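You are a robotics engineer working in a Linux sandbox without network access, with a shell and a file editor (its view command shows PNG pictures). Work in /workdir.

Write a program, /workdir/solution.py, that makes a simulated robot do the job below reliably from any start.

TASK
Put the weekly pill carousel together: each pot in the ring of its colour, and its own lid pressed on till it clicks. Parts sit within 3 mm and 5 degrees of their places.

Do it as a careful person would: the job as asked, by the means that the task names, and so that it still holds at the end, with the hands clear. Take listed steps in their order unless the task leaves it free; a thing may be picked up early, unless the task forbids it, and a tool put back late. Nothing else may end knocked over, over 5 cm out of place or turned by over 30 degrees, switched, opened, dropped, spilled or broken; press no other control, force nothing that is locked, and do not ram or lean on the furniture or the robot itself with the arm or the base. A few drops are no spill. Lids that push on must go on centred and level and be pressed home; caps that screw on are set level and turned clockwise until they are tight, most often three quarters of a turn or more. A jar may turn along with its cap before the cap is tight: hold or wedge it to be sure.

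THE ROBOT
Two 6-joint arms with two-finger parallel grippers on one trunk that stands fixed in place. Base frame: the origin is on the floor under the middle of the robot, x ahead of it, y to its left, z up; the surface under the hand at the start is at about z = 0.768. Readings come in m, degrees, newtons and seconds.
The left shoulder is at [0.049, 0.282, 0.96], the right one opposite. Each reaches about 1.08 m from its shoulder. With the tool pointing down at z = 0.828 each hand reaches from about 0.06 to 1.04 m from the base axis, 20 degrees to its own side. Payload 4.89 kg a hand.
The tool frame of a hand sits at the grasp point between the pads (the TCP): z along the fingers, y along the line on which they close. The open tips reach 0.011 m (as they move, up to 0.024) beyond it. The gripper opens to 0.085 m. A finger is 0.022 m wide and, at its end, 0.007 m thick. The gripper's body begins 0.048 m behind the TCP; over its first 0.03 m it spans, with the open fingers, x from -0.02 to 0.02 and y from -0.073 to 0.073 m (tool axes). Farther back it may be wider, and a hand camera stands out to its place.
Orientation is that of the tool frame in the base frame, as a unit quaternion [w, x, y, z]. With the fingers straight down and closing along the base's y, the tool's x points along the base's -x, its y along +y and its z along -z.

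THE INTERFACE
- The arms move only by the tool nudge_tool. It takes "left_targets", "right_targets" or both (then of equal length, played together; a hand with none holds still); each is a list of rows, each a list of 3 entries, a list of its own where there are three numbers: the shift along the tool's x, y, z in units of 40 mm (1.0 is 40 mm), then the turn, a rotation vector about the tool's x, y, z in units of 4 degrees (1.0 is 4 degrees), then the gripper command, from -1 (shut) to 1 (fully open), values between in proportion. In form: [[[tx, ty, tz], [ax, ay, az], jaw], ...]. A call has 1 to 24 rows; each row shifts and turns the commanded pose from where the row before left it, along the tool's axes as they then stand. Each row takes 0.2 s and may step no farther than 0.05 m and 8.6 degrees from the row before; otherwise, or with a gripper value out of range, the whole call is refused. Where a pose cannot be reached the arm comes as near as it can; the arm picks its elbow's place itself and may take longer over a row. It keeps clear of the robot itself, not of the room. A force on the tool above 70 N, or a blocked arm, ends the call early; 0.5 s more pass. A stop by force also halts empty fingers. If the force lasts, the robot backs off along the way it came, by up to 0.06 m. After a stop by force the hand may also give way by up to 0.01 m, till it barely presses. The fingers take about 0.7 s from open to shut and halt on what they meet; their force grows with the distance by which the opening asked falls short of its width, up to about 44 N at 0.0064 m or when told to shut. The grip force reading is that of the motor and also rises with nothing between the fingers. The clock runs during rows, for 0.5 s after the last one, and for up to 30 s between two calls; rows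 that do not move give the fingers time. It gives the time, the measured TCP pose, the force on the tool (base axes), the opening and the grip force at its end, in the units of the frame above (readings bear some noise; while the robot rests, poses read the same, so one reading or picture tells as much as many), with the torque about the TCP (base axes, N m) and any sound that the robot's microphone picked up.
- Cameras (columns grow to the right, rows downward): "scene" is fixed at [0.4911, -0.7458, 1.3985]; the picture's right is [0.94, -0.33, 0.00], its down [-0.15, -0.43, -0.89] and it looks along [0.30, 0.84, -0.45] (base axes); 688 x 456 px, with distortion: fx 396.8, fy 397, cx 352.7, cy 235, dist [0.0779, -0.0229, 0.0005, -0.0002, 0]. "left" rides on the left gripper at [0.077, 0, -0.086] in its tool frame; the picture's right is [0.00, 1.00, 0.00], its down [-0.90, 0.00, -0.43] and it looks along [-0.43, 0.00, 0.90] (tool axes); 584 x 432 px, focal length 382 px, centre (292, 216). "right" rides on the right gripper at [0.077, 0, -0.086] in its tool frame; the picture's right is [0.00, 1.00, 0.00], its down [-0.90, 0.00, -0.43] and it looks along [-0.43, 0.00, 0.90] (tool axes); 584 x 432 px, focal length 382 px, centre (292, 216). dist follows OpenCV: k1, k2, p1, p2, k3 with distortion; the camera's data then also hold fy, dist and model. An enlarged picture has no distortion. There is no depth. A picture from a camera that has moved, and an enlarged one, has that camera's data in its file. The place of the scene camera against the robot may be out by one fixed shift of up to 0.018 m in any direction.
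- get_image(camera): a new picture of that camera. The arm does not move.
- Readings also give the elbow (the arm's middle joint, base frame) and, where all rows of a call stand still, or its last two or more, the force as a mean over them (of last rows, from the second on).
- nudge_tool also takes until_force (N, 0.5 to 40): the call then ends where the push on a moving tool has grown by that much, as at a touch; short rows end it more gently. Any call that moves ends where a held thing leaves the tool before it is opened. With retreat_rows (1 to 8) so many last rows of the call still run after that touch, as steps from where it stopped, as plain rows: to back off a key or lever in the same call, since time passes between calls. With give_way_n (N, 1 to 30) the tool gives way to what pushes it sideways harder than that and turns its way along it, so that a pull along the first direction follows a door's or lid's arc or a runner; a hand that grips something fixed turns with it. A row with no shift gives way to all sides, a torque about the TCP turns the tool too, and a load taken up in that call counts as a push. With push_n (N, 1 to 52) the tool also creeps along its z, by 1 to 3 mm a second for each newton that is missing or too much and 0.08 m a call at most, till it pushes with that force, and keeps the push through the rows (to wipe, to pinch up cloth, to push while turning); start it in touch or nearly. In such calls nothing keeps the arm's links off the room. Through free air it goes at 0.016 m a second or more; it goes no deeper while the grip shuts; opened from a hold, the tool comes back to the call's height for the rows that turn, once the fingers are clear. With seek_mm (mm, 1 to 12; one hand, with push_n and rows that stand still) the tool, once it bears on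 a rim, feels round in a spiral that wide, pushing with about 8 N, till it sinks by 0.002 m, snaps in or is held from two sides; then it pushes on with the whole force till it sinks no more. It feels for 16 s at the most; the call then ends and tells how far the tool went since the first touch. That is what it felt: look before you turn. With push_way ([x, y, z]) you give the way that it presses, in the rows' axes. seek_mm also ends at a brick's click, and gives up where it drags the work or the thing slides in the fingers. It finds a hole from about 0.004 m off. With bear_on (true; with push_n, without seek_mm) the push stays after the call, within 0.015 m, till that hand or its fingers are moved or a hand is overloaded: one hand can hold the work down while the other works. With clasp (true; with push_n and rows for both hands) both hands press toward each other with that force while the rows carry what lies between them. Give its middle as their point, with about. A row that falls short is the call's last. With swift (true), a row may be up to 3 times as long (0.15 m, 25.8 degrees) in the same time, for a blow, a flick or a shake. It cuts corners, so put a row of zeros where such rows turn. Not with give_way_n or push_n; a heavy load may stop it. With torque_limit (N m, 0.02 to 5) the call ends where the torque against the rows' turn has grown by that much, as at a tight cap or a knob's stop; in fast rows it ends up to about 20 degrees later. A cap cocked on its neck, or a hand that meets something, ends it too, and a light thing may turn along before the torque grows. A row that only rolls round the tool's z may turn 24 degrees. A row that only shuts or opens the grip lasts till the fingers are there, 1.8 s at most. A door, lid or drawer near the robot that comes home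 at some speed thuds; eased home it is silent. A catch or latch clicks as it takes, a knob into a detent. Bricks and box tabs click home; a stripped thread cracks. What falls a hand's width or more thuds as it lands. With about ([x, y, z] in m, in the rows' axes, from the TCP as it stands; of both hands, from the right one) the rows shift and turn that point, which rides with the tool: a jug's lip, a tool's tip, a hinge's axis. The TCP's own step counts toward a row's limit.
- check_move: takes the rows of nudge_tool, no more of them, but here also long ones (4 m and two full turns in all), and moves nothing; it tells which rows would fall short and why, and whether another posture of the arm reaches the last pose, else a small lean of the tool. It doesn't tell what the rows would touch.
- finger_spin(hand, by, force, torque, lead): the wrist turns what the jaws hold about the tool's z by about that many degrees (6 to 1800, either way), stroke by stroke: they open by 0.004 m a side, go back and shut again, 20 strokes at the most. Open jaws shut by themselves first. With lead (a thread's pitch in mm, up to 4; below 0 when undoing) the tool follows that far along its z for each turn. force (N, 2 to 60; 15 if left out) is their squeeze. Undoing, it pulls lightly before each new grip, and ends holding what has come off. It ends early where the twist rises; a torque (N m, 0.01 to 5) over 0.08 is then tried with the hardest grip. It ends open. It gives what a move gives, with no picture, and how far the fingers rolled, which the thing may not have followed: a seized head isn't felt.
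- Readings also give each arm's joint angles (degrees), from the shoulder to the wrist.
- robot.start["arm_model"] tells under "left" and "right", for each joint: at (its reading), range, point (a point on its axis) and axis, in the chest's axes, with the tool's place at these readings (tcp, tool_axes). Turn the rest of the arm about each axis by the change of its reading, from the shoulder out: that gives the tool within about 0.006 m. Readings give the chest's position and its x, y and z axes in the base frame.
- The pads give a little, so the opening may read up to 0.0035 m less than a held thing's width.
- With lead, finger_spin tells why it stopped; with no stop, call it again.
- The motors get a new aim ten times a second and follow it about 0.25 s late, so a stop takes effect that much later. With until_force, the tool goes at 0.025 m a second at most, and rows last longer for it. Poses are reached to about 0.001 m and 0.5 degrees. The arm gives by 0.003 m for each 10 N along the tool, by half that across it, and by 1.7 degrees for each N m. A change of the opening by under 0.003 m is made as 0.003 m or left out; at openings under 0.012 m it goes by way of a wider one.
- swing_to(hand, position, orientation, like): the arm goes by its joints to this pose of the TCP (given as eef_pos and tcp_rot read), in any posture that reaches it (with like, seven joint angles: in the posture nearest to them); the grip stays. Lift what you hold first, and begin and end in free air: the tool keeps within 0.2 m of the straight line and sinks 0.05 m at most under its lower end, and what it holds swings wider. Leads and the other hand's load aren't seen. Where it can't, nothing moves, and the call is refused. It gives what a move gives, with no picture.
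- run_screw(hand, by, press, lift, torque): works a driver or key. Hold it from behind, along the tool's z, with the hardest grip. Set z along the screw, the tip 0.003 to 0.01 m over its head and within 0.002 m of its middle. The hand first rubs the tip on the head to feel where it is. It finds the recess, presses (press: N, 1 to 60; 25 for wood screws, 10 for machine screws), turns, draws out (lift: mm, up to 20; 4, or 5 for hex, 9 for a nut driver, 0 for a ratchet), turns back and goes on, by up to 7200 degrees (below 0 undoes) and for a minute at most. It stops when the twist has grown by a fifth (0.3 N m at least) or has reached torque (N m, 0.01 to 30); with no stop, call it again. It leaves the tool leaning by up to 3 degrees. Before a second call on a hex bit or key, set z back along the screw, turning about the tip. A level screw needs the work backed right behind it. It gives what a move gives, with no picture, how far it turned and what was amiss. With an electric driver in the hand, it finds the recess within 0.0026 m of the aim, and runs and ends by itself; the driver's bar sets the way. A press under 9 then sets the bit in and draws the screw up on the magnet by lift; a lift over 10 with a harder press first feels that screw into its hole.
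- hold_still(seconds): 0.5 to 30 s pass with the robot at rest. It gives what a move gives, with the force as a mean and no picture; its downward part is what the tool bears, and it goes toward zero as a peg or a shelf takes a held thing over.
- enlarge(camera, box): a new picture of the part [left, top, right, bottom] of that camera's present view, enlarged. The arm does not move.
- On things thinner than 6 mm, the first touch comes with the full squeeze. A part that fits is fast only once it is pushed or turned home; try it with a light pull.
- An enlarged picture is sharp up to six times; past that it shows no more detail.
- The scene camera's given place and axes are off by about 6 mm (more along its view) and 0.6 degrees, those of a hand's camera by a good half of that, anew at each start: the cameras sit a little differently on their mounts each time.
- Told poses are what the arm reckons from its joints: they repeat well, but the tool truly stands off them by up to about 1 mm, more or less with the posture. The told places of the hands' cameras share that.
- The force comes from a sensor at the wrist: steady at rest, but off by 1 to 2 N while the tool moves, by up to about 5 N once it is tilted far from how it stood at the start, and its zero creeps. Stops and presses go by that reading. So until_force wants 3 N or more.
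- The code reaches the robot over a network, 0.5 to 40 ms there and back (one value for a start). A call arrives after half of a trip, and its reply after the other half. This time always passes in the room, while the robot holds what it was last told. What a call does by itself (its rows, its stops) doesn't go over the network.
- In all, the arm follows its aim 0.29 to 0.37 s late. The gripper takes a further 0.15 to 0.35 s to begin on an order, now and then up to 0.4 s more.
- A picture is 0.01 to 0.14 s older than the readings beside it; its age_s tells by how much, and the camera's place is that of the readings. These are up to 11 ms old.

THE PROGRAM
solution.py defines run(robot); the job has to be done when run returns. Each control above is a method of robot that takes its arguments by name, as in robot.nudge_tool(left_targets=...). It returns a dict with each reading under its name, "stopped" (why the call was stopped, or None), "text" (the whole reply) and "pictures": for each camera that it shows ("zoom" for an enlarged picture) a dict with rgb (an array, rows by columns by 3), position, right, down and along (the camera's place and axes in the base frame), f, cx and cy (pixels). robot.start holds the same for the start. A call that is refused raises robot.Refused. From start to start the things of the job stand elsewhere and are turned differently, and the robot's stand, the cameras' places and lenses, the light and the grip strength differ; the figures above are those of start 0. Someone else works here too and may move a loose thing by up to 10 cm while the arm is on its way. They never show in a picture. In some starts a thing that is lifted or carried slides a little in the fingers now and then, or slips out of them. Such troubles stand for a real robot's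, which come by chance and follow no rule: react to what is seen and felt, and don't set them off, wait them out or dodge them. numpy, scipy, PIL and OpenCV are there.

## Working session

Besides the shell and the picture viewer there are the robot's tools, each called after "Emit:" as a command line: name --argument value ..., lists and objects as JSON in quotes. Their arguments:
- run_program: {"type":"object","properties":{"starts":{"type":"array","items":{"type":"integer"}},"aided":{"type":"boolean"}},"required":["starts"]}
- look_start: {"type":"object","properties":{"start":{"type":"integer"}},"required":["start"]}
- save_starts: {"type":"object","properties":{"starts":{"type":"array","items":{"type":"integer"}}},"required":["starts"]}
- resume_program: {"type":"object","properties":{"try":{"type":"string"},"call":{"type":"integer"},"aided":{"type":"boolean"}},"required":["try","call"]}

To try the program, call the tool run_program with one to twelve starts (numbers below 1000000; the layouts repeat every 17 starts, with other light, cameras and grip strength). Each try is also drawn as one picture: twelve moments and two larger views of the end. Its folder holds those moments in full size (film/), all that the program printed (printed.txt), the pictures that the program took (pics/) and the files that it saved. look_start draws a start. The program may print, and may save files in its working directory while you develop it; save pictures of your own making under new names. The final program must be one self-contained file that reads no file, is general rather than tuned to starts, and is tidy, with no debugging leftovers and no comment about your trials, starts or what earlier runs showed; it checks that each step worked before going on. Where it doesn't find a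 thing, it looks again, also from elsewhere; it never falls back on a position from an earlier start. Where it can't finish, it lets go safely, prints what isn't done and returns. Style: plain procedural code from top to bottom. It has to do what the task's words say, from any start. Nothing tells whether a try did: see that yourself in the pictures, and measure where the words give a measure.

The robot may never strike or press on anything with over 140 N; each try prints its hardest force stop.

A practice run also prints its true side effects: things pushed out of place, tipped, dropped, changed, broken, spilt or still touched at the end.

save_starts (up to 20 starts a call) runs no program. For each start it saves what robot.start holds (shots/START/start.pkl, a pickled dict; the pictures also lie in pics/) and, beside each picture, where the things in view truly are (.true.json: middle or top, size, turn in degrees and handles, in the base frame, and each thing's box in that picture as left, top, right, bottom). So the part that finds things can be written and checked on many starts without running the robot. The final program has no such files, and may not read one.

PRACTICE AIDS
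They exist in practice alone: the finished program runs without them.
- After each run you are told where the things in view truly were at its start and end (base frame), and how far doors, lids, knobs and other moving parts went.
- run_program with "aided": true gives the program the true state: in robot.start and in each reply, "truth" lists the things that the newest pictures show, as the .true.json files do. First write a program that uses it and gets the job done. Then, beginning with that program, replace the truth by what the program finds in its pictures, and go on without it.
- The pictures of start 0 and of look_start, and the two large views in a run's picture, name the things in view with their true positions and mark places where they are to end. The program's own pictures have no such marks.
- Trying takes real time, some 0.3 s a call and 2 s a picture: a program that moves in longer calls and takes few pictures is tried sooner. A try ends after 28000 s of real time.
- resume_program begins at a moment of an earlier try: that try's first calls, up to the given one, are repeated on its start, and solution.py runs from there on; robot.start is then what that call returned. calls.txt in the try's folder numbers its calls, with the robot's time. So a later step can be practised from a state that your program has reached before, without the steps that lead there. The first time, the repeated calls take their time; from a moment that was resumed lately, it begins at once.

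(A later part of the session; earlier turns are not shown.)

```bash
cd /workdir && ls && wc -l core.py devwrap.py && sed -n 1,430p core.py
```

```text
core.py
dev_motion.py
dev_vis.py
devwrap.py
mont.py
pics
runs
shots
solution.py
start0
tmp
 1110 core.py
   47 devwrap.py
 1157 total
"""Put the weekly pill carousel together: first the pots, then their lids.

Rings, pots and lids are cylinders whose outlines are fitted to the pictures of the
hand cameras. The cameras are first calibrated on the carousel's rings. Lengths are
in metres, in the base frame unless said otherwise.
"""
import itertools

import cv2
import numpy as np
from scipy.optimize import least_squares
from scipy.spatial import ConvexHull
from scipy.spatial.transform import Rotation

AHEAD, LEFT, UP = np.eye(3)
TOOL_DOWN = np.diag([-1.0, 1.0, -1.0])
SIDE = {"left": 1, "right": -1}
ROUGH_TOP_Z = 0.768
CAMERA_AT = np.array([0.077, 0.0, -0.086])
FULL_OPEN = 0.085

# Hue range (degrees) and least saturation, clockwise round the carousel.
COLOURS = {
    "red": (-10, 12, 0.36), "orange": (14, 41, 0.46), "yellow": (42, 70, 0.38),
    "green": (105, 150, 0.22), "blue": (203, 235, 0.36), "purple": (252, 288, 0.33),
    "pink": (296, 349, 0.13),
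}
NAMES = list(COLOURS)
ORDER = ["red", "orange", "yellow", "green", "blue", "pink", "purple"]

# Radius, height and radius of the bore.
SHAPES = {
    "ring": (0.0218, 0.0123, 0.01895), "pot": (0.0179, 0.0354, 0.01515),
    "lid": (0.0212, 0.0095, 0.0), "disc": (0.084, 0.008, 0.0), "bump": (0.008, 0.004, 0.0),
}
RING_CIRCLE = 0.0578
BOARD_THICKNESS = 0.006
OVER_RING = {"disc": -0.0102, "pot": 0.0118, "lid": 0.0282}  # middle over the ring's middle
ENTRY = {"pot": 0.017, "lid": 0.013}  # where going in begins, over the seat
HARDEST_PRESS = 55.0

world = {}


class Trouble(Exception):
    """A step did not work."""


# ---------------------------------------------------------------- geometry

def norm(v):
    return float(np.linalg.norm(v))


def unit(v):
    return np.asarray(v, float) / (norm(v) + 1e-12)


def spin(vector):
    return Rotation.from_rotvec(vector).as_matrix()


def spin_of(matrix):
    return Rotation.from_matrix(matrix).as_rotvec()


def turn(axis, degrees):
    return spin(np.multiply.outer(np.radians(degrees), unit(axis)))


def angle(a, b):
    return np.degrees(np.arccos(np.clip(a @ b, -1, 1)))


def align(a, b):
    """The shortest rotation that takes direction a to direction b."""
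    axis = np.cross(a, b)
    if norm(axis) < 1e-8:
        axis = np.cross(a, [0.6, 0.64, 0.48])
    return turn(axis, angle(a, b))


def solid(kind, colour, at, axis=UP):
    return {"kind": kind, "colour": colour, "at": np.array(at, float), "axis": unit(axis),
            "frame": align(UP, unit(axis))}


def carried(part, rotation, shift):
    """The part after a rigid motion."""
    return solid(part["kind"], part["colour"], rotation @ part["at"] + shift, rotation @ part["axis"])


def gap_to(part, points):
    """Distance of points from a cylinder, below zero inside it."""
    radius, height, _ = SHAPES[part["kind"]]
    q = (points - part["at"]) @ part["frame"]
    across, along = np.hypot(q[..., 0], q[..., 1]) - radius, np.abs(q[..., 2]) - height / 2
    return np.hypot(np.maximum(across, 0), np.maximum(along, 0)) + np.minimum(np.maximum(across, along), 0)


def first_hit(part, eye, rays):
    """Where rays enter a slightly grown cylinder, in ray lengths; infinite if they miss it."""
    radius, height, _ = SHAPES[part["kind"]]
    e, d = (eye - part["at"]) @ part["frame"], rays @ part["frame"]
    a, b = (d[:, :2] ** 2).sum(1) + 1e-12, d[:, :2] @ e[:2]
    square = b * b - a * (e[:2] @ e[:2] - (radius + 0.0008) ** 2)
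    root = np.sqrt(np.maximum(square, 0))
    ends = (np.array([[-1], [1]]) * (height / 2 + 0.0008) - e[2]) / (d[:, 2] + 1e-12)
    near, far = np.maximum((-b - root) / a, ends.min(0)), np.minimum((-b + root) / a, ends.max(0))
    return np.where((square > 0) & (near < far), near, np.inf)


def circle(count):
    a = np.linspace(0, -2 * np.pi, count, endpoint=False)
    return np.c_[np.cos(a), np.sin(a), np.zeros(count)]


def rim_points(part, grow=0.0):
    radius, height, _ = SHAPES[part["kind"]]
    rims = [(radius + grow) * circle(24) + end * (height / 2 + grow) * UP for end in (1, -1)]
    return part["at"] + np.vstack(rims) @ part["frame"].T


def tip_z(width):
    """How far the finger tips stand beyond the TCP at this opening."""
    return np.sqrt(0.05715 ** 2 - (width / 2 - 0.0052) ** 2) - 0.0326


def box_points(xs, ys, zs, counts):
    return np.array(list(itertools.product(*map(np.linspace, *zip(xs, ys, zs), counts))))


def finger_boxes(width):
    """Pad, backing and linkage of both fingers, as points in the tool frame."""
    y, z = width / 2, tip_z(width)
    boxes = [box_points((-0.011, 0.011), (y, y + 0.007), (z - 0.037, z), (5, 2, 4)),
             box_points((-0.008, 0.008), (y + 0.007, y + 0.0135), (z - 0.04, z - 0.006), (3, 2, 3)),
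             box_points((-0.015, 0.015), (y, y + 0.032), (z - 0.06, z - 0.04), (2, 3, 2))]
    return boxes + [b * [1, -1, 1] for b in boxes]


def hand_points(width):
    """Fingers, palm, connector, camera and wrist, as points in the tool frame."""
    return np.vstack(finger_boxes(width) + [
        box_points((-0.012, 0.012), (-0.07, 0.07), (-0.085, -0.06), (2, 2, 2)),
        box_points((-0.056, -0.032), (-0.015, 0.015), (-0.122, -0.085), (2, 2, 2)),
        box_points((0.064, 0.097), (-0.02, 0.02), (-0.118, -0.086), (2, 2, 2)),
        0.038 * circle(12) - 0.104 * UP, 0.045 * circle(12) - 0.24 * UP])


def slack(hand, positions, rotations):
    """How much the arm could still stretch at these tool poses."""
    model = world["start"]["arm_model"][hand]
    points, axes = np.array(model["point"]), np.array(model["axis"])
    links = sum(norm(np.cross(points[b] - points[a], axes[1])) for a, b in ((1, 3), (3, 4)))
    offset = (points[5] - points[0]) @ axes[1]
    wrist = abs((points[6] - points[5]) @ axes[5])
    tool = abs((model["tcp"] - points[5]) @ axes[6])
    w = positions - tool * rotations[..., 2] - points[0] - world["start"]["chest position"]
    heading = np.arctan2(w[..., 1], w[..., 0]) - np.arcsin(np.clip(offset / np.hypot(w[..., 0], w[..., 1]), -1, 1))
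    hinge = np.stack([-np.sin(heading), np.cos(heading), 0 * heading], -1)
    out = np.cross(rotations[..., 2], hinge)
    out /= np.linalg.norm(out, axis=-1, keepdims=True) + 1e-9
    return links - np.linalg.norm(w - offset * hinge - wrist * out, axis=-1)


def yaw_of(rotations):
    """Turn of the tool about the upright, in degrees; zero with the camera toward the robot."""
    m = rotations @ TOOL_DOWN
    return np.degrees(np.arctan2(m[..., 1, 0] - m[..., 0, 1], m[..., 0, 0] + m[..., 1, 1]))


# ---------------------------------------------------------------- what stands where

def hub():
    return np.mean([ring["at"] for ring in world["rings"]], 0)


def seat(kind, colour):
    """A part as it sits when it is home."""
    ring = world["rings"][NAMES.index(colour)]
    return solid(kind, colour, ring["at"] + OVER_RING[kind] * ring["axis"], ring["axis"])


def carousel():
    return world["rings"] + [seat(*key) for key in world["home"]]


def all_but(kind, colour):
    return [p for p in carousel() + list(world["loose"].values()) if (p["kind"], p["colour"]) != (kind, colour)]


def offsets(part, goal):
    """How far a part is off a goal: sideways, upward and in degrees."""
    d = (part["at"] - goal["at"]) @ goal["frame"]
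    return norm(d[:2]), d[2], angle(part["axis"], goal["axis"])


# ---------------------------------------------------------------- moving

def measured(hand):
    w, x, y, z = world["reading"][hand + "_tcp_rot"]
    return np.array(world["reading"][hand + "_eef_pos"]), Rotation.from_quat([x, y, z, w]).as_matrix()


def opening(hand):
    return world["reading"][hand + "_grip_width"]


def force(hand):
    return np.array(world["reading"][hand + "_force"])


def play(hand, poses, **options):
    """Lead the commanded pose through these poses. Tells whether the arm was stopped."""
    for first in range(0, len(poses), 24):
        rows = []
        for position, rotation in poses[first:first + 24]:
            p, r = world["aim"][hand]
            rows.append([((position - p) @ r / 0.04).tolist(), (np.degrees(spin_of(r.T @ rotation)) / 4).tolist(),
                         float(2 * world["jaw"][hand] / FULL_OPEN - 1)])
            world["aim"][hand] = position, rotation
        reading = world["reading"] = world["robot"].nudge_tool(**{hand + "_targets": rows}, **options)
        world["clicked"] |= any(word in str(reading.get("heard")) for word in ("snap", "click"))
        if reading["stopped"]:
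            world["aim"][hand] = measured(hand)
            return True
    return False


def line(start, end, step):
    """Poses along a straight line; yaw and lean change evenly, so the wrist never winds up."""
    yaws = [yaw_of(r) for _, r in (start, end)]
    leans = [spin_of(align(-UP, r[:, 2])) for _, r in (start, end)]
    degrees = np.hypot(yaws[1] - yaws[0], np.degrees(norm(leans[1] - leans[0])))
    count = int(max(norm(end[0] - start[0]) / step, degrees / 6.5)) + 1
    return [(start[0] + t * (end[0] - start[0]),
             spin(leans[0] + t * (leans[1] - leans[0])) @ turn(UP, yaws[0] + t * (yaws[1] - yaws[0])) @ TOOL_DOWN)
            for t in np.arange(1, count + 1) / count]


def move(hand, *waypoints, step=0.04):
    """Move through free air, and check that the hand got there with what it holds."""
    stops = [world["aim"][hand], *waypoints]
    if play(hand, [pose for a, b in zip(stops, stops[1:]) for pose in line(a, b, step)]):
        raise Trouble(world["reading"]["stopped"])
    (p, r), (true_p, true_r) = world["aim"][hand], measured(hand)
    error, twist = true_p - p, spin_of(true_r @ r.T)
    share = 0.3 if norm(error) < 0.002 else 1.0  # small errors are mostly the joints' play
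    world["aim"][hand] = p + share * error, spin(share * twist) @ r
    if norm(error) > 0.012:
        raise Trouble("the arm fell short of its aim")


def feel_to(hand, position, rotation, step):
    """Move slowly till the pose is reached or something is touched. Tells whether it touched."""
    return play(hand, line(world["aim"][hand], (position, rotation), step), until_force=4.5)


def set_jaw(hand, width):
    world["jaw"][hand] = width
    play(hand, [world["aim"][hand]] * 3)


def raised(pose, level):
    """The pose, lifted where need be till all of the hand is above this level."""
    position, rotation = pose
    lowest = position[2] + (hand_points(0.04) @ rotation[2]).min()
    return position + max(0, level - lowest) * UP, rotation


def hop(hand, pose, height):
    """Up, across at this height over the worktop, and down."""
    level = world["top"] + height
    over = [raised(world["aim"][hand], level), raised(pose, level)]
    for position, rotation in over:
        for _ in range(30):
            if slack(hand, position, rotation) < 0.006:
                position -= 0.004 * outward(hand, position)
    move(hand, *over, pose)


def park(hand):
    if hand not in world["parked"]:
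        hop(hand, (np.array([0.42, 0.5 * SIDE[hand], world["top"] + 0.26]), TOOL_DOWN), 0.17)
        world["parked"].add(hand)


def travel(hand, pose, height=0.16):
    """Take one hand to a pose, with the other out of its way."""
    park("left" if hand == "right" else "right")
    world["parked"].discard(hand)
    hop(hand, pose, height)


def outward(hand, point):
    shoulder = np.array(world["start"]["arm_model"][hand]["point"][0])
    return unit((point - shoulder) * [1, 1, 0])


def nearer_hand(point):
    return "left" if point[1] > 0 else "right"


def view_pose(hand, point, distance, yaw=0, lean=0, roll=0, off_axis=19):
    """A pose from which the hand's camera sees the point; it leans more where the reach asks for it."""
    out = outward(hand, point)
    sight = CAMERA_AT + distance * turn(LEFT, -off_axis) @ UP
    for more in range(lean, 50, 2):
        rotation = turn(out, roll) @ turn(np.cross(out, UP), more) @ turn(UP, yaw) @ TOOL_DOWN
        position = point - rotation @ sight
        if slack(hand, position, rotation) > 0.014:
            break
    return position, rotation


# ---------------------------------------------------------------- seeing

def snapshot(hand):
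    picture = world["robot"].get_image(camera=hand)["pictures"][hand]
    return {"hand": hand, "picture": picture, "pose": measured(hand), "width": opening(hand)}


def white_balance(shots):
    """Channel gains that make the worktop neutral."""
    pixels = np.concatenate([s["picture"]["rgb"][::4, ::4].reshape(-1, 3) for s in shots]) / 255
    bright = pixels.max(1)
    pixels = pixels[(pixels.min(1) > 0.6 * bright) & (bright > 0.25) & (bright < 0.99)]
    warmth = pixels[:, 0] / pixels[:, 2]
    low, high = np.percentile(warmth, [40, 80])
    grey = np.median(pixels[(warmth >= low) & (warmth <= high)], 0)
    return (grey.mean() / grey).astype("f4")


def project(view, points):
    q = (points - view["eye"]) @ view["axes"]
    return view["middle"] + view["f"] * q[..., :2] / np.maximum(q[..., 2:], 0.005)


def ray(view, pixel):
    return unit(view["axes"] @ np.append((pixel - view["middle"]) / view["f"], 1))


def on_level(view, pixel, z):
    d = ray(view, pixel)
    return view["eye"] + d * (z - view["eye"][2]) / min(d[2], -0.05)


def paint(mask, view, points, value):
    cv2.fillConvexPoly(mask, cv2.convexHull(np.round(project(view, points)).astype(np.int32)), value)


def develop(shot):
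    """A view: balanced colours, a colour label for each pixel, what the fingers leave clear, the camera's true pose."""
    picture, mount = shot["picture"], world["mount"][shot["hand"]]
    rgb = cv2.GaussianBlur(picture["rgb"].astype("f4") / 255 * world["gains"][shot["hand"]], (0, 0), 0.7)
    hue, saturation, value = cv2.split(cv2.cvtColor(rgb, cv2.COLOR_RGB2HSV))
    label = np.full(hue.shape, 255, "u1")
    for index, (low, high, least) in enumerate(COLOURS.values()):
        label[((hue - low) % 360 < high - low) & (saturation > least) & (saturation * value > 0.05)] = index
    axes = Rotation.from_matrix(np.c_[picture["right"], picture["down"], picture["along"]]).as_matrix()
    view = {"rgb": rgb, "label": label, "eye": picture["position"] + axes @ mount[:3], "axes": axes @ spin(mount[3:]),
            "f": picture["f"], "middle": np.array([picture["cx"], picture["cy"]]) - 0.5, "pose": shot["pose"]}
    clear = np.ones(hue.shape, "u1")
    for box in finger_boxes(shot["width"]):
        paint(clear, view, shot["pose"][0] + box @ shot["pose"][1].T, 0)
    view["clear"] = cv2.erode(clear, np.ones((9, 9), "u1"), borderValue=0)
    return view


def look(hand):
    return develop(snapshot(hand))


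def sample(image, pixels, how=cv2.INTER_NEAREST):
    """Values at a grid of pixels (rows by columns by 2); zero outside the picture."""
    return cv2.remap(image, pixels.astype("f4"), None, how)


def bare_top(view, points):
    """Whether the view shows the bare worktop at a grid of points (the board is bluer)."""
    pixels = project(view, points * [1, 1, 0] + world["top"] * UP)
    rgb = sample(view["rgb"], pixels)
    return (rgb[..., 2] < 1.08 * rgb[..., 0]) & (rgb.min(-1) > 0.25) & (sample(view["label"], pixels) == 255)


def outline(part, eye):
    """Points on a part's outline, the outward normals there, and which of them lie on a pot's mouth."""
    radius, height, bore = SHAPES[part["kind"]]
    e, spokes = (eye - part["at"]) @ part["frame"], circle(72)
    tangents, facing, away = np.cross(UP, spokes), spokes @ e > radius, np.hypot(e[0], e[1])
    pieces = []
    for end in (1, -1):
        keep = facing != (end * e[2] > height / 2)
        pieces.append((radius * spokes[keep] + end * height / 2 * UP, tangents[keep], spokes[keep] + end * UP, False))
        inner = bore * spokes + end * height / 2 * UP
        if part["kind"] == "ring":
            through = inner - (inner - e) * end * height / (inner[:, 2:] - e[2])
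            keep = np.hypot(through[:, 0], through[:, 1]) < bore - 0.0005
            pieces.append((inner[keep], tangents[keep], -spokes[keep], False))
        elif part["kind"] == "pot" and end == 1 and e[2] - height / 2 > 0.3 * norm(e):
            pieces.append((inner, tangents, -spokes, True))
    if away > radius:
        count = int(height * away / norm(e) / 0.0017)
        for side in (1, -1):
            a = np.arctan2(e[1], e[0]) + side * np.arccos(radius / away)
            out = np.tile([np.cos(a), np.sin(a), 0], (count, 1))
            along = np.outer(np.linspace(-0.45, 0.45, count), height * UP)
            pieces.append((radius * out + along, np.tile(UP, (count, 1)), out, False))
    points, tangents, out = (np.vstack([piece[i] for piece in pieces]) for i in range(3))
    normals = np.cross(points - e, tangents)
    normals *= np.copysign(1 / np.linalg.norm(normals, axis=1), (normals * out).sum(1))[:, None]
    mouth = np.concatenate([np.full(len(piece[0]), piece[3]) for piece in pieces])
    return part["at"] + points @ part["frame"].T, normals @ part["frame"].T, mouth


def match_edges(view, group, others, reach):
    """Seek the group's outline in the view. For each visible outline point: its place, the pixels it
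    moves per metre, the distance in pixels to the edge that was found, and whether one was."""
    eye, pieces = view["eye"], []
    for part in group:
        points, normals, mouth = outline(part, eye)
        keep = sample(view["clear"], project(view, points)[None])[0] > 0
        for other in group + others:
            if other is not part and norm(other["at"] - part["at"]) < 0.14:
                hit = first_hit(other, eye, points - eye)
                keep &= np.where(mouth | (other["colour"] != part["colour"]), hit > 1, np.isinf(hit))
        pieces.append((points[keep], normals[keep], mouth[keep], np.full(keep.sum(), NAMES.index(part["colour"]))))
    points, normals, mouth, colours = (np.concatenate(column) for column in zip(*pieces))
    if not len(points):
```

```bash
cd /workdir && sed -n 430,900p core.py; cat devwrap.py
```

```text
    if not len(points):
        return points, normals, np.zeros(0), mouth
    pixels, across = project(view, points)[:, None], normals @ view["axes"][:, :2]
    size = np.linalg.norm(across, axis=1)
    across = (across / size[:, None])[:, None]
    rate = normals * (view["f"] / ((points - eye) @ view["axes"][:, 2]) / size)[:, None]

    # To the pixel: where the part's colour ends, or where it darkens into the mouth.
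    t = np.arange(-reach - 3.0, reach + 4)
    track = pixels + t[:, None] * across
    own = sample(view["label"], track) == colours[:, None]
    light = np.log(sample(view["rgb"], track, cv2.INTER_LINEAR).sum(2) + 0.05)
    drop = (light[:, :-3] - light[:, 3:]) * own[:, :-3]
    edge = np.where(mouth[:, None], (drop > 0.08) & (drop >= drop.max(1, keepdims=True)),
                    own[:, :-3] & own[:, 1:-2] & ~own[:, 2:-1] & ~own[:, 3:])
    nearest = np.where(edge, np.abs(t[1:-2] + 0.5), np.inf).argmin(1)
    distance = t[1:-2][nearest] + 0.5

    # Finer: the middle of the steepest change, of hue more than of brightness, for the shadows' sake.
    t = np.arange(-4, 4.1, 0.5)
    profile = sample(view["rgb"], pixels + (distance[:, None] + t)[..., None] * across, cv2.INTER_LINEAR)
    inner, outer = profile[:, :4].mean(1), profile[:, -4:].mean(1)
    tint = inner - outer * ((inner * outer).sum(1) / ((outer * outer).sum(1) + 1e-6))[:, None]
    slope = -np.diff(np.einsum("ntc,nc->nt", profile, 0.15 * (inner - outer) + tint * ~mouth[:, None]))
    weight = np.maximum(slope - 0.5 * slope.max(1, keepdims=True), 0) + 1e-12
    return points, rate, distance + weight @ (t[1:] - 0.25) / weight.sum(1), edge.any(1)


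def fit(views, group, others=(), shift=0.01, tilt=0.2, twist=0.2, reach=14):
    """Move a rigid group of parts till its outline matches the views. shift, tilt and twist say how far
    off it may be (m, radians). Gives the moved group and the share of the outline that matches."""
    pivot = np.mean([part["at"] for part in group], 0)
    prior = np.r_[np.ones(3) * shift, tilt, tilt, twist] ** -2.0
    motion, now = np.zeros(6), group
    for span in [s for s in (30, 20, 14, 10, 6, 4, 3, 2) if s <= reach]:
        points, rate, distance, found = (
            np.concatenate(column) for column in zip(*[match_edges(v, now, list(others), span) for v in views]))
        if found.sum() < 12:
            return group, 0.0
        slopes, step = np.c_[rate, np.cross(points - pivot - motion[:3], rate)], np.zeros(6)
        for _ in range(6):
            weight = found / (1 + ((distance - slopes @ step) / (0.45 * span)) ** 2) ** 2 / (2 * span)
            step = np.linalg.solve(slopes.T @ (slopes * weight[:, None]) + np.diag(prior),
                                   slopes.T @ (weight * distance) - motion * prior)
        motion += step
        rotation = spin(motion[3:])
        now = [carried(part, rotation, pivot + motion[:3] - rotation @ pivot) for part in group]
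    return now, np.sum(found & (np.abs(distance - slopes @ step) < 1.2)) / (len(found) + 8)


def fit_part(views, part, **freedom):
    group, match = fit(views, [part], all_but(part["kind"], part["colour"]), **freedom)
    return group[0], match


def blobs(view, colour, explained=()):
    """Middles and areas of the patches of one colour, without those of the parts given."""
    mask = (view["label"] == NAMES.index(colour)).astype("u1")
    for part in explained:
        if part["colour"] == colour:
            paint(mask, view, rim_points(part, 0.002), 0)
    mask = cv2.morphologyEx(mask, cv2.MORPH_OPEN, np.ones((2, 2), "u1"))
    moments = [cv2.moments(cv2.convexHull(c)) for c in cv2.findContours(mask, cv2.RETR_EXTERNAL, cv2.CHAIN_APPROX_SIMPLE)[0]]
    return [(np.array([m["m10"], m["m01"]]) / m["m00"], m["m00"]) for m in moments if m["m00"] > 150]


def spot_rings(view):
    """A first guess at the rings, from patches of colour that lie as they do, and how many agree."""
    level = world["top"] + BOARD_THICKNESS + 0.014
    index, places = [], []
    for i, colour in enumerate(NAMES):
        higher = 0.011 * (("pot", colour) in world["home"]) + 0.004 * (("lid", colour) in world["home"])
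        for pixel, _ in blobs(view, colour):
            index.append(i)
            places.append(on_level(view, pixel, level + higher) - higher * UP)
    index, places, layout = np.array(index, int), np.array(places), RING_CIRCLE * circle(7)
    rings, most = None, 0
    for i, j in itertools.combinations(range(len(index)), 2):
        a, b = layout[index[i]] - layout[index[j]], places[i] - places[j]
        if index[i] != index[j] and abs(norm(a) - norm(b)) < 0.015:
            at = layout @ spin(UP * (np.arctan2(b[1], b[0]) - np.arctan2(a[1], a[0]))).T
            at += (places[i] + places[j] - at[index[i]] - at[index[j]]) / 2
            near = np.exp(-((at[index] - places) ** 2).sum(1) / 0.012 ** 2)
            agree = sum(near[index == k].max() for k in set(index))
            if agree > most:
                rings, most = [solid("ring", c, p) for c, p in zip(NAMES, at)], agree
    return rings, most


def track_carousel(view, others=()):
    """Bring the carousel's pose up to date. Tells whether the view shows it."""
    before = world["rings"]
    group, match = fit([view], carousel(), others, shift=np.array([5, 5, 1]) * 0.001, tilt=0.003, twist=0.05, reach=10)
    rings, agree = spot_rings(view)
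    if agree > 2.5 and (match < 0.55 or max(norm(a["at"] - b["at"]) for a, b in zip(rings, group)) > 0.008):
        world["rings"] = rings
        moved, better = fit([view], carousel(), others, shift=np.array([10, 10, 3]) * 0.001, tilt=0.02, reach=20)
        if better > match + 0.05:
            group, match = moved, better
    world["rings"] = group[:7] if match > 0.35 else before
    return match > 0.35


def lettered(view, lid):
    """Whether the lid's face toward the camera bears its day, as only its top does."""
    toward = np.sign((view["eye"] - lid["at"]) @ lid["axis"])
    grid = box_points((-0.009, 0.009), (-0.009, 0.009), (0.005 * toward,) * 2, (19, 19, 1))
    pixels = project(view, lid["at"] + grid @ lid["frame"].T).reshape(19, 19, 2)
    patch = sample(view["rgb"], pixels, cv2.INTER_LINEAR)
    detail = np.linalg.norm(patch - cv2.GaussianBlur(patch, (0, 0), 2), axis=2) / patch.max(2).mean()
    return np.median(detail) > 0.03


def best_fit(views, kind, colour, places, any_way_up):
    """The pose of a part near one of these places that explains the views best, and its match."""
    axes = [UP]
    if any_way_up:
        axes += [*(circle(6) + 1.2 * UP), *circle(10)] + [*(circle(6) - 1.2 * UP), -UP] * (kind == "pot")
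    tries = [fit_part(views, solid(kind, colour, place, axis), tilt=0.4, twist=0.4, reach=20)
             for place in places for axis in axes]
    part, match = max(tries, key=lambda t: t[1] + 0.02 * t[0]["axis"][2])
    if not -0.005 < rim_points(part)[:, 2].min() - world["top"] < 0.07:
        match = 0.0
    return part, match


def places_of(views, colour, explained):
    """Where the views show something of a part's size and this colour."""
    places = []
    for view in views:
        for pixel, area in blobs(view, colour, explained):
            place = on_level(view, pixel, world["top"] + 0.018)
            size = area * ((place - view["eye"]) @ view["axes"][:, 2] / view["f"]) ** 2
            if 0.0003 < size < 0.0045 and all(norm(place - p) > 0.008 for p in places):
                places.append(place)
    return places


def find_part(views, kind, colour, near, any_way_up=False):
    """The part as the views show it, or None. Of two like things the one nearer to near wins."""
    explained = carousel() + [p for p in world["loose"].values() if p["colour"] == colour and p["kind"] != kind
                              and fit_part(views, p, shift=0.002, tilt=0.05, reach=4)[1] > 0.5]
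    found, best = None, 0.0
    for place in places_of(views, colour, explained):
        part, match = best_fit(views, kind, colour, [place], any_way_up)
        score = match - max(0, norm(place - near) - 0.1) * 0.4
        if match > 0.5 and score > best:
            rival = "lid" if kind == "pot" else "pot"
            if match > fit(views, [solid(rival, colour, place)], carousel(), reach=20)[1]:
                found, best = part, score
    return found


# ---------------------------------------------------------------- getting to know the place

def survey(hand, stations):
    world["jaw"][hand] = FULL_OPEN
    shots = []
    for x, y in stations:
        travel(hand, view_pose(hand, np.array([x, y * SIDE[hand], world["top"]]), 0.37))
        shots.append(snapshot(hand))
    return shots


def mount_error(sightings):
    """The camera's shift and turn on its mount that make all sightings of the rings agree,
    the rings' places, and the worst disagreement that is left."""
    def places(mount):
        return np.array([view["eye"] + (mount[:3] + (rings - view["eye"]) @ view["axes"] @ spin(mount[3:]).T)
                         @ view["axes"].T for view, rings in sightings])

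    def misfit(mount):
        at = places(mount)
        return np.r_[(at - at.mean(0)).ravel() / 0.0006, mount[:3] / 0.008, mount[3:] / 0.01]

    mount = least_squares(misfit, np.zeros(6), x_scale=0.001).x
    at = places(mount)
    return mount, at.mean(0), np.abs(at - at.mean(0)).max()


def calibrate(hand):
    """Look at the empty carousel from several sides to learn how the hand's camera really sits."""
    for _ in range(4):
        sightings = []
        for distance, yaw, lean, roll in ((0.2, 0, 0, 0), (0.2, 70, 0, 0), (0.2, 30, 0, 20), (0.25, 0, 30, 0),
                                          (0.2, -30, 0, -20), (0.2, -70, 0, 0), (0.17, 0, 0, 0)):
            travel(hand, view_pose(hand, hub(), distance, yaw, lean, roll), 0.07 if sightings else 0.16)
            view = look(hand)
            rings, agree = spot_rings(view)
            if agree > 3:
                rings, match = fit([view], rings, shift=0.02, tilt=0.05, reach=20)
                if match > 0.5:
                    world["rings"] = rings
                    sightings.append((view, np.array([ring["at"] for ring in rings])))
        if len(sightings) >= 6:
            mount, places, worst = mount_error(sightings)
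            if worst < 0.0016:
                normal = np.cross(places[4] - places[0], places[2] - places[0])
                world["mount"][hand] = mount
                world["rings"] = [solid("ring", colour, at, normal) for colour, at in zip(NAMES, places)]
                world["top"] = hub()[2] + OVER_RING["disc"] - SHAPES["disc"][1] / 2 - BOARD_THICKNESS
                return
    raise Trouble("the views of the carousel do not agree")


def get_ready():
    """Find the carousel, calibrate both cameras on it, and find the loose parts."""
    shots = []
    for stations in ([(0.66, 0.38), (0.82, 0.34), (0.82, 0.12), (0.66, 0.08)],
                     [(0.5, 0.5), (0.75, 0.55), (0.95, 0.25), (0.92, 0.0), (0.5, 0.1)]):
        for hand in SIDE:
            own = survey(hand, stations)
            world["gains"][hand] = white_balance(own)
            shots += own
        world["rings"], agree = max((spot_rings(develop(shot)) for shot in shots), key=lambda guess: guess[1])
        if agree > 4:
            break
    else:
        raise Trouble("the carousel's base was not found")
    calibrate("right")
    calibrate("left")
    world["overview"] = [develop(shot) for shot in shots]
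    for key in itertools.product(("pot", "lid"), NAMES):
        part = find_part(world["overview"], *key, hub())
        if part:
            world["loose"][key] = part
    world["work area"] = [part["at"] for part in world["loose"].values()]


def refresh(view):
    """Follow up the carousel and those loose parts that this view shows to have left their places."""
    if sample(view["clear"], project(view, hub())[None, None]).all():
        track_carousel(view, list(world["loose"].values()))
    for key, part in list(world["loose"].items()):
        in_sight = sample(view["clear"], project(view, rim_points(part))[None]).mean() > 0.7
        if not in_sight or fit_part([view], part, shift=0.003, reach=6)[1] < 0.4:
            del world["loose"][key]
            moved = find_part([view], *key, part["at"])
            jump = norm(moved["at"] - part["at"]) if moved else 0
            world["loose"][key] = moved if 0.008 < jump < 0.13 else part


def inspect(kind, colour, place):
    """Look at a place from two sides. Gives the part, however it lies near there, or None."""
    hand = nearer_hand(place)
    world["jaw"][hand] = FULL_OPEN
    views = []
    for yaw in (35, -35):
        travel(hand, view_pose(hand, place, 0.29, yaw, lean=8))
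        views.append(look(hand))
        refresh(views[-1])
    places = []
    for pair in itertools.product(*[blobs(view, colour, all_but(kind, colour)) for view in views]):
        rays = [ray(view, pixel) for view, (pixel, _) in zip(views, pair)]
        lengths = np.linalg.lstsq(np.c_[rays[0], -rays[1]], views[1]["eye"] - views[0]["eye"], rcond=None)[0]
        a, b = (view["eye"] + length * d for view, length, d in zip(views, lengths, rays))
        if norm(a - b) < 0.02 and -0.02 < a[2] - world["top"] < 0.1 and norm(a - place) < 0.2:
            places.append((a + b) / 2)
    places = sorted(places, key=lambda p: norm(p - place))[:3] + [place]
    part, match = best_fit(views, kind, colour, places, any_way_up=True)
    if match < 0.5:
        return None
    if kind == "lid":
        view = max(views, key=lambda v: abs(unit(v["eye"] - part["at"]) @ part["axis"]))
        if lettered(view, part) != ((view["eye"] - part["at"]) @ part["axis"] > 0):
            part = solid(kind, colour, part["at"], -part["axis"])
    world["views"] = views
    return part


def search(kind, colour, last):
    """Look for a part where it was last, then over the whole worktop."""
    part = inspect(kind, colour, last)
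    for hand in sorted(SIDE, key=lambda h: h != nearer_hand(last)):
        if part:
            break
        stations = [(0.55, 0.05), (0.55, 0.4), (0.72, 0.55), (0.9, 0.35), (0.74, 0.25), (0.9, 0.05)]
        views = [develop(shot) for shot in survey(hand, stations)]
        likely = find_part(views, kind, colour, last, any_way_up=True)
        places = sorted(places_of(views, colour, all_but(kind, colour)), key=lambda p: norm(p - last))
        for place in ([likely["at"]] if likely else []) + places[:2]:
            part = part or inspect(kind, colour, place)
    if not part:
        raise Trouble("it was not found")
    return part


def locate(kind, colour):
    """Look at a loose part and its neighbours afresh."""
    key = kind, colour
    if key in world["loose"]:
        hand = nearer_hand(world["loose"][key]["at"] - hub())
        world["jaw"][hand] = FULL_OPEN
        travel(hand, view_pose(hand, world["loose"][key]["at"], 0.29, lean=14))
        world["views"] = [look(hand)]
        refresh(world["views"][0])
        part, match = fit_part(world["views"], world["loose"].pop(key), shift=0.003, tilt=0.08, reach=10)
        world["last seen"][key] = part["at"]
        if match > 0.55 and (kind == "pot" or part["axis"][2] < 0.5 or lettered(world["views"][0], part)):
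            world["loose"][key] = part
    if key not in world["loose"]:
        world["loose"][key] = search(kind, colour, world["last seen"].get(key, hub()))
    return world["loose"][key]


# ---------------------------------------------------------------- planning

def open_width(kind):
    return 2 * SHAPES[kind][0] + 0.008


def hold_for(kind, colour, end, slant):
    """A part in the tool frame, taken from its top (end 1) or its foot (-1), the tool slanted about the jaws' line."""
    above, room = (0.009, 0.0125) if kind == "pot" else (0.0, 0.0038)  # grip point, and room for the pads below it
    s, c = abs(np.sin(np.radians(slant))), np.cos(np.radians(slant))
    aside, depth = 0.0, 0.006
    if abs(slant) < 60:
        aside = np.clip(0.011 - (room - 0.002 * c) / max(s, 1e-6), 0, 0.007)
        depth = min(depth, (room - (0.011 - aside) * s) / c)
    toward_hand = turn(LEFT, slant) @ -UP
    grip_point = np.array([np.sign(slant) * aside, 0, tip_z(2 * SHAPES[kind][0]) - depth])
    return solid(kind, colour, grip_point - above * toward_hand, end * toward_hand)


def best_pose(hand, hold, goal, width, near=None):
    """Of all tool poses that put the held part at the goal, the one that is easiest to reach and keeps best
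    clear of the other parts and of whatever stands round the work area. Gives its cost and the pose."""
    rotations = turn(goal["axis"], np.arange(0, 360, 5)) @ align(hold["axis"], goal["axis"])
    positions = goal["at"] - rotations @ hold["at"]
    lean, yaw = angle(rotations[:, :, 2], -UP), yaw_of(rotations)
    spare = slack(hand, positions + 0.04 * UP, rotations)
    usable = (lean < 56) & (np.abs(yaw) < 125) & (spare > 0.005)
    if not usable.any():
        return np.inf, None
    cost = (lean / 20) ** 2 + (yaw / 100) ** 2 + (np.maximum(0.02 - spare, 0) / 0.012) ** 2
    if near is not None:
        cost += np.minimum(((yaw - yaw_of(near)) / 15) ** 2, 2)
    cost, positions, rotations = cost[usable], positions[usable], rotations[usable]
    points = positions[:, None] + hand_points(width) @ rotations.transpose(0, 2, 1)

    axis = world["rings"][0]["axis"]
    things = all_but(goal["kind"], goal["colour"]) + world["bumps"]
    things = [p for p in things if norm(p["at"] - goal["at"]) < 0.16]
    things.append(solid("disc", None, hub() + OVER_RING["disc"] * axis, axis))
    for thing in things:
        margin = 0.002 if thing["colour"] == goal["colour"] else 0.005
        cost += (np.maximum(margin - gap_to(thing, points).min(1), 0) / 0.0016) ** 2

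    height = points[..., 2] - world["top"]
    if goal["at"][2] < world["top"] + 0.012 and world["views"]:
        bare = np.any([bare_top(view, points) for view in world["views"] + world["overview"]], 0)
        cost += 0.5 * ((height < BOARD_THICKNESS - 0.001) & ~bare).sum(1)
    cost += (np.maximum(0.001 - height.min(1), 0) / 0.001) ** 2

    area = np.vstack(world["work area"] + [goal["at"], hub() + 0.115 * circle(12)])[:, :2]
    walls = ConvexHull(np.vstack([area, area - [0.3, 0]])).equations
    beyond = (points[..., :2] @ walls[:, :2].T + walls[:, 2]).max(2)
    cost += (np.maximum(beyond - np.where(height < 0.06, 0.02, 0.032), 0).max(1) / 0.01) ** 2
    best = cost.argmin()
    return cost[best], (positions[best], rotations[best])


def free_spot(part):
    """A bare place on the worktop, in front of the carousel, that both hands reach."""
    spots = hub() * [1, 0, 0] + box_points((-0.28, -0.16), (-0.16, 0.16), (world["top"],) * 2, (7, 17, 1))
    room = np.min([gap_to(p, spots) for p in all_but(part["kind"], part["colour"])], 0)
    around = spots[:, None] + 0.04 * circle(12)
    bare = np.max([bare_top(view, around).mean(1) for view in world["overview"]], 0)
    return spots[np.argmax(np.minimum(room, 0.11) + 0.2 * bare - 0.15 * np.linalg.norm(spots - hub() * [1, 0, 1], axis=1))]


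def plan(part, may_pause):
    """Choose hand, hold and goal. The goal is the part's seat or, where it first has to be turned over or
    handed to the other arm, a free spot."""
    kind, colour = part["kind"], part["colour"]
    radius, height, _ = SHAPES[kind]
    spot, upness = free_spot(part), part["axis"][2]
    goals = [(0, seat(kind, colour), True)] if upness > 0.7 else []
    if may_pause or upness <= 0.7:
        goals.append((7, solid(kind, colour, spot + height / 2 * UP), False))
    if upness < (0.5 if may_pause else -0.5):
        goals += [(45, solid(kind, colour, spot + radius * UP, way * LEFT), False) for way in (1, -1)]
    if upness < -0.5 and may_pause:
        goals.append((85, solid(kind, colour, spot + height / 2 * UP, -UP), False))
    best, choice = np.inf, None
    for hand, end, slant in itertools.product(SIDE, (1, -1), [*range(-50, 51, 5), -70, 70, 90]):
        hold = hold_for(kind, colour, end, slant)
        taking = best_pose(hand, hold, part, open_width(kind))[0] + (min(abs(slant), 45) / 25) ** 2
        taking += 0.5 * (hand != nearer_hand(part["at"] - hub()))
        for detour, goal, final in goals:
            if taking + detour < best and (abs(slant) < 60 or abs(goal["axis"][2]) < 0.5):
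                cost = taking + detour + best_pose(hand, hold, goal, open_width(kind) - 0.003)[0]
                if cost < best:
                    best, choice = cost, (hand, hold, goal, final)
    if choice is None:
        raise Trouble("it is out of reach")
    return choice


# ---------------------------------------------------------------- handling

def way_out(rotation):
    """The direction nearest to straight up in which open fingers slide off a part."""
    return unit(UP - rotation[:, 1] * rotation[2, 1])


def check_grip(hand, kind):
    if abs(opening(hand) - 2 * SHAPES[kind][0]) > 0.004:
        raise Trouble("it is not in the fingers")


def take(hand, hold, part):
    """Hover over the part, look once more, go down round it, grip it and lift it."""
    kind, key = part["kind"], (part["kind"], part["colour"])
    width = world["jaw"][hand] = open_width(kind)
    position, rotation = best_pose(hand, hold, part, width)[1]
    travel(hand, (position + 0.045 * UP, rotation))
    view = look(hand)
    close, match = fit_part([view], part, shift=0.003, tilt=0.08, reach=14)
    if match < 0.5 or norm(close["at"] - part["at"]) > 0.007:
        raise Trouble("it is no longer where it was")
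    refresh(view)
    part = world["loose"][key] = close
    pose = best_pose(hand, hold, part, width, near=rotation)[1]
    if pose is None:
        raise Trouble("it lies otherwise than it seemed")
    position, rotation = pose
    start = position + (0.022 if kind == "pot" else 0.016) * way_out(rotation)
    hover = start * [1, 1, 0] + (position[2] + 0.045) * UP, rotation
    hop(hand, hover, 0.16 if abs(yaw_of(rotation) - yaw_of(measured(hand)[1])) > 20 else 0)
    if feel_to(hand, start, rotation, 0.004) or feel_to(hand, position, rotation, 0.002):
        here = measured(hand)[0]
        if norm(here - position) > (0.005 if kind == "pot" else 0.0025):
            tips = [here + rotation @ [0, side * (width / 2 + 0.004), tip_z(width)] for side in (1, -1)]
            world["bumps"] += [solid("bump", None, tip) for tip in tips]
            raise Trouble("a finger met something on the way down")
        move(hand, (here + 0.001 * UP, rotation))
    world["last seen"][key] = world["loose"].pop(key)["at"]
    world["held"][hand] = hold
    set_jaw(hand, 0)
    check_grip(hand, kind)
    move(hand, (position + 0.02 * UP, rotation), step=0.008)


def carry(hand, pose):
    """Carry the held part just high enough to clear the carousel; turn the hand only when half way."""
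    hold, (position, rotation) = world["held"][hand], world["aim"][hand]
    level = world["top"] + 0.066
    waypoints = []
    for p, r in ((position, rotation), ((position + pose[0]) / 2, rotation), pose):
        p = raised((p + max(0, level - rim_points(carried(hold, r, p))[:, 2].min()) * UP, r), level)[0]
        for _ in range(30):
            if slack(hand, p, r) < 0.004:
                p = p - 0.004 * outward(hand, p)
        waypoints.append((p, r))
    move(hand, *waypoints, step=0.02)
    check_grip(hand, hold["kind"])


def see_hold(hand, view):
    """Measure how the part sits in the fingers now. Gives it in the base frame."""
    position, rotation = view["pose"]
    hold = world["held"][hand]
    part, match = fit_part([view], carried(hold, rotation, position), shift=0.004, reach=20)
    if match < 0.7:
        guesses = [solid(hold["kind"], hold["colour"], hold["at"] + [x, 0, z], turn(LEFT, slant) @ hold["axis"])
                   for x, z, slant in itertools.product((-0.007, 0, 0.007), (-0.007, 0, 0.007), (-25, 0, 25))]
        part, match = max((fit_part([view], carried(guess, rotation, position), shift=0.004, reach=20)
                           for guess in guesses), key=lambda t: t[1])
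    if match < 0.4:
        raise Trouble("it cannot be made out in the fingers")


# ======== development logging
import pickle as _pk, time as _tm, traceback as _tb
np.set_printoptions(precision=1, suppress=True, linewidth=200)
_F = open('dbg.txt', 'w'); _REC = []
def _say(*a): print(f"[{len(_REC)}]", *a, file=_F, flush=True)
def _fmt(x):
    if isinstance(x, dict) and 'kind' in x: return f"<{x['colour']} {x['kind']} {x['at']*1e3} ax{np.round(x['axis']*57.3,1)}>"
    if isinstance(x, dict): return 'V'
    if isinstance(x, (list, tuple)): return '(' + ','.join(_fmt(y) for y in x[:4]) + ')'
    if isinstance(x, np.ndarray) and x.shape == (3, 3): return f"yaw{yaw_of(x):.0f}lean{angle(x[:,2],-UP):.0f}"
    if isinstance(x, np.ndarray): return str(x*1e3) if x.size < 8 else 'A'
    if isinstance(x, float): return f"{x:.4g}"
    return str(x)
def _wrap(name):
    f = globals()[name]
    def g(*a, **k):
        try: r = f(*a, **k)
        except Exception as e:
            _say(name, _fmt(a), 'RAISED', repr(e)); raise
        extra = ''
        if name == 'feel_to': extra = f"off{(measured(a[0])[0]-a[1])*1e3}"; a = a[:1] + a[2:]
        if name == 'see_hold': extra = _fmt(world['held'][a[0]]); _say(name, extra); return r
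        _say(name, _fmt(a), '->', _fmt(r), extra); return r
    globals()[name] = g
for _n in 'mount_error locate plan take see_hold see_seat feel_to set_down insert sits_home press recover inspect search assemble'.split(): _wrap(_n)
_off = offsets
def offsets(a, b):
    r = _off(a, b); _say('  offsets', a['colour'], a['kind'], np.array(r)*[1e3, 1e3, 1]); return r
class _Rob:
    def __init__(s, r): s.r = r; s.start = r.start; s.Refused = r.Refused
    def __getattr__(s, n):
        def g(**k):
            r = getattr(s.r, n)(**k); _REC.append((n, k, r))
            ex = [l[:150] for l in r['text'].split('\n') if not l.startswith(('left_', 'right_', 'chest', 'time', 'taken')) and 'joints allow' not in l and 'as much as was asked' not in l]
            F = [r.get(h + '_force', [0]) for h in SIDE]
            if ex or max(map(norm, F)) > 8: _say('   robot:', ex, max(F, key=norm), measured('left' if 'left_targets' in k else 'right')[0][2])
            return r
        return g
_run = run
def run(robot):
    t = _tm.process_time()
    try: _run(_Rob(robot))
    finally:
        _say('cpu', _tm.process_time() - t)
        _pk.dump((robot.start, _REC), open('rec.pkl', 'wb'))
```

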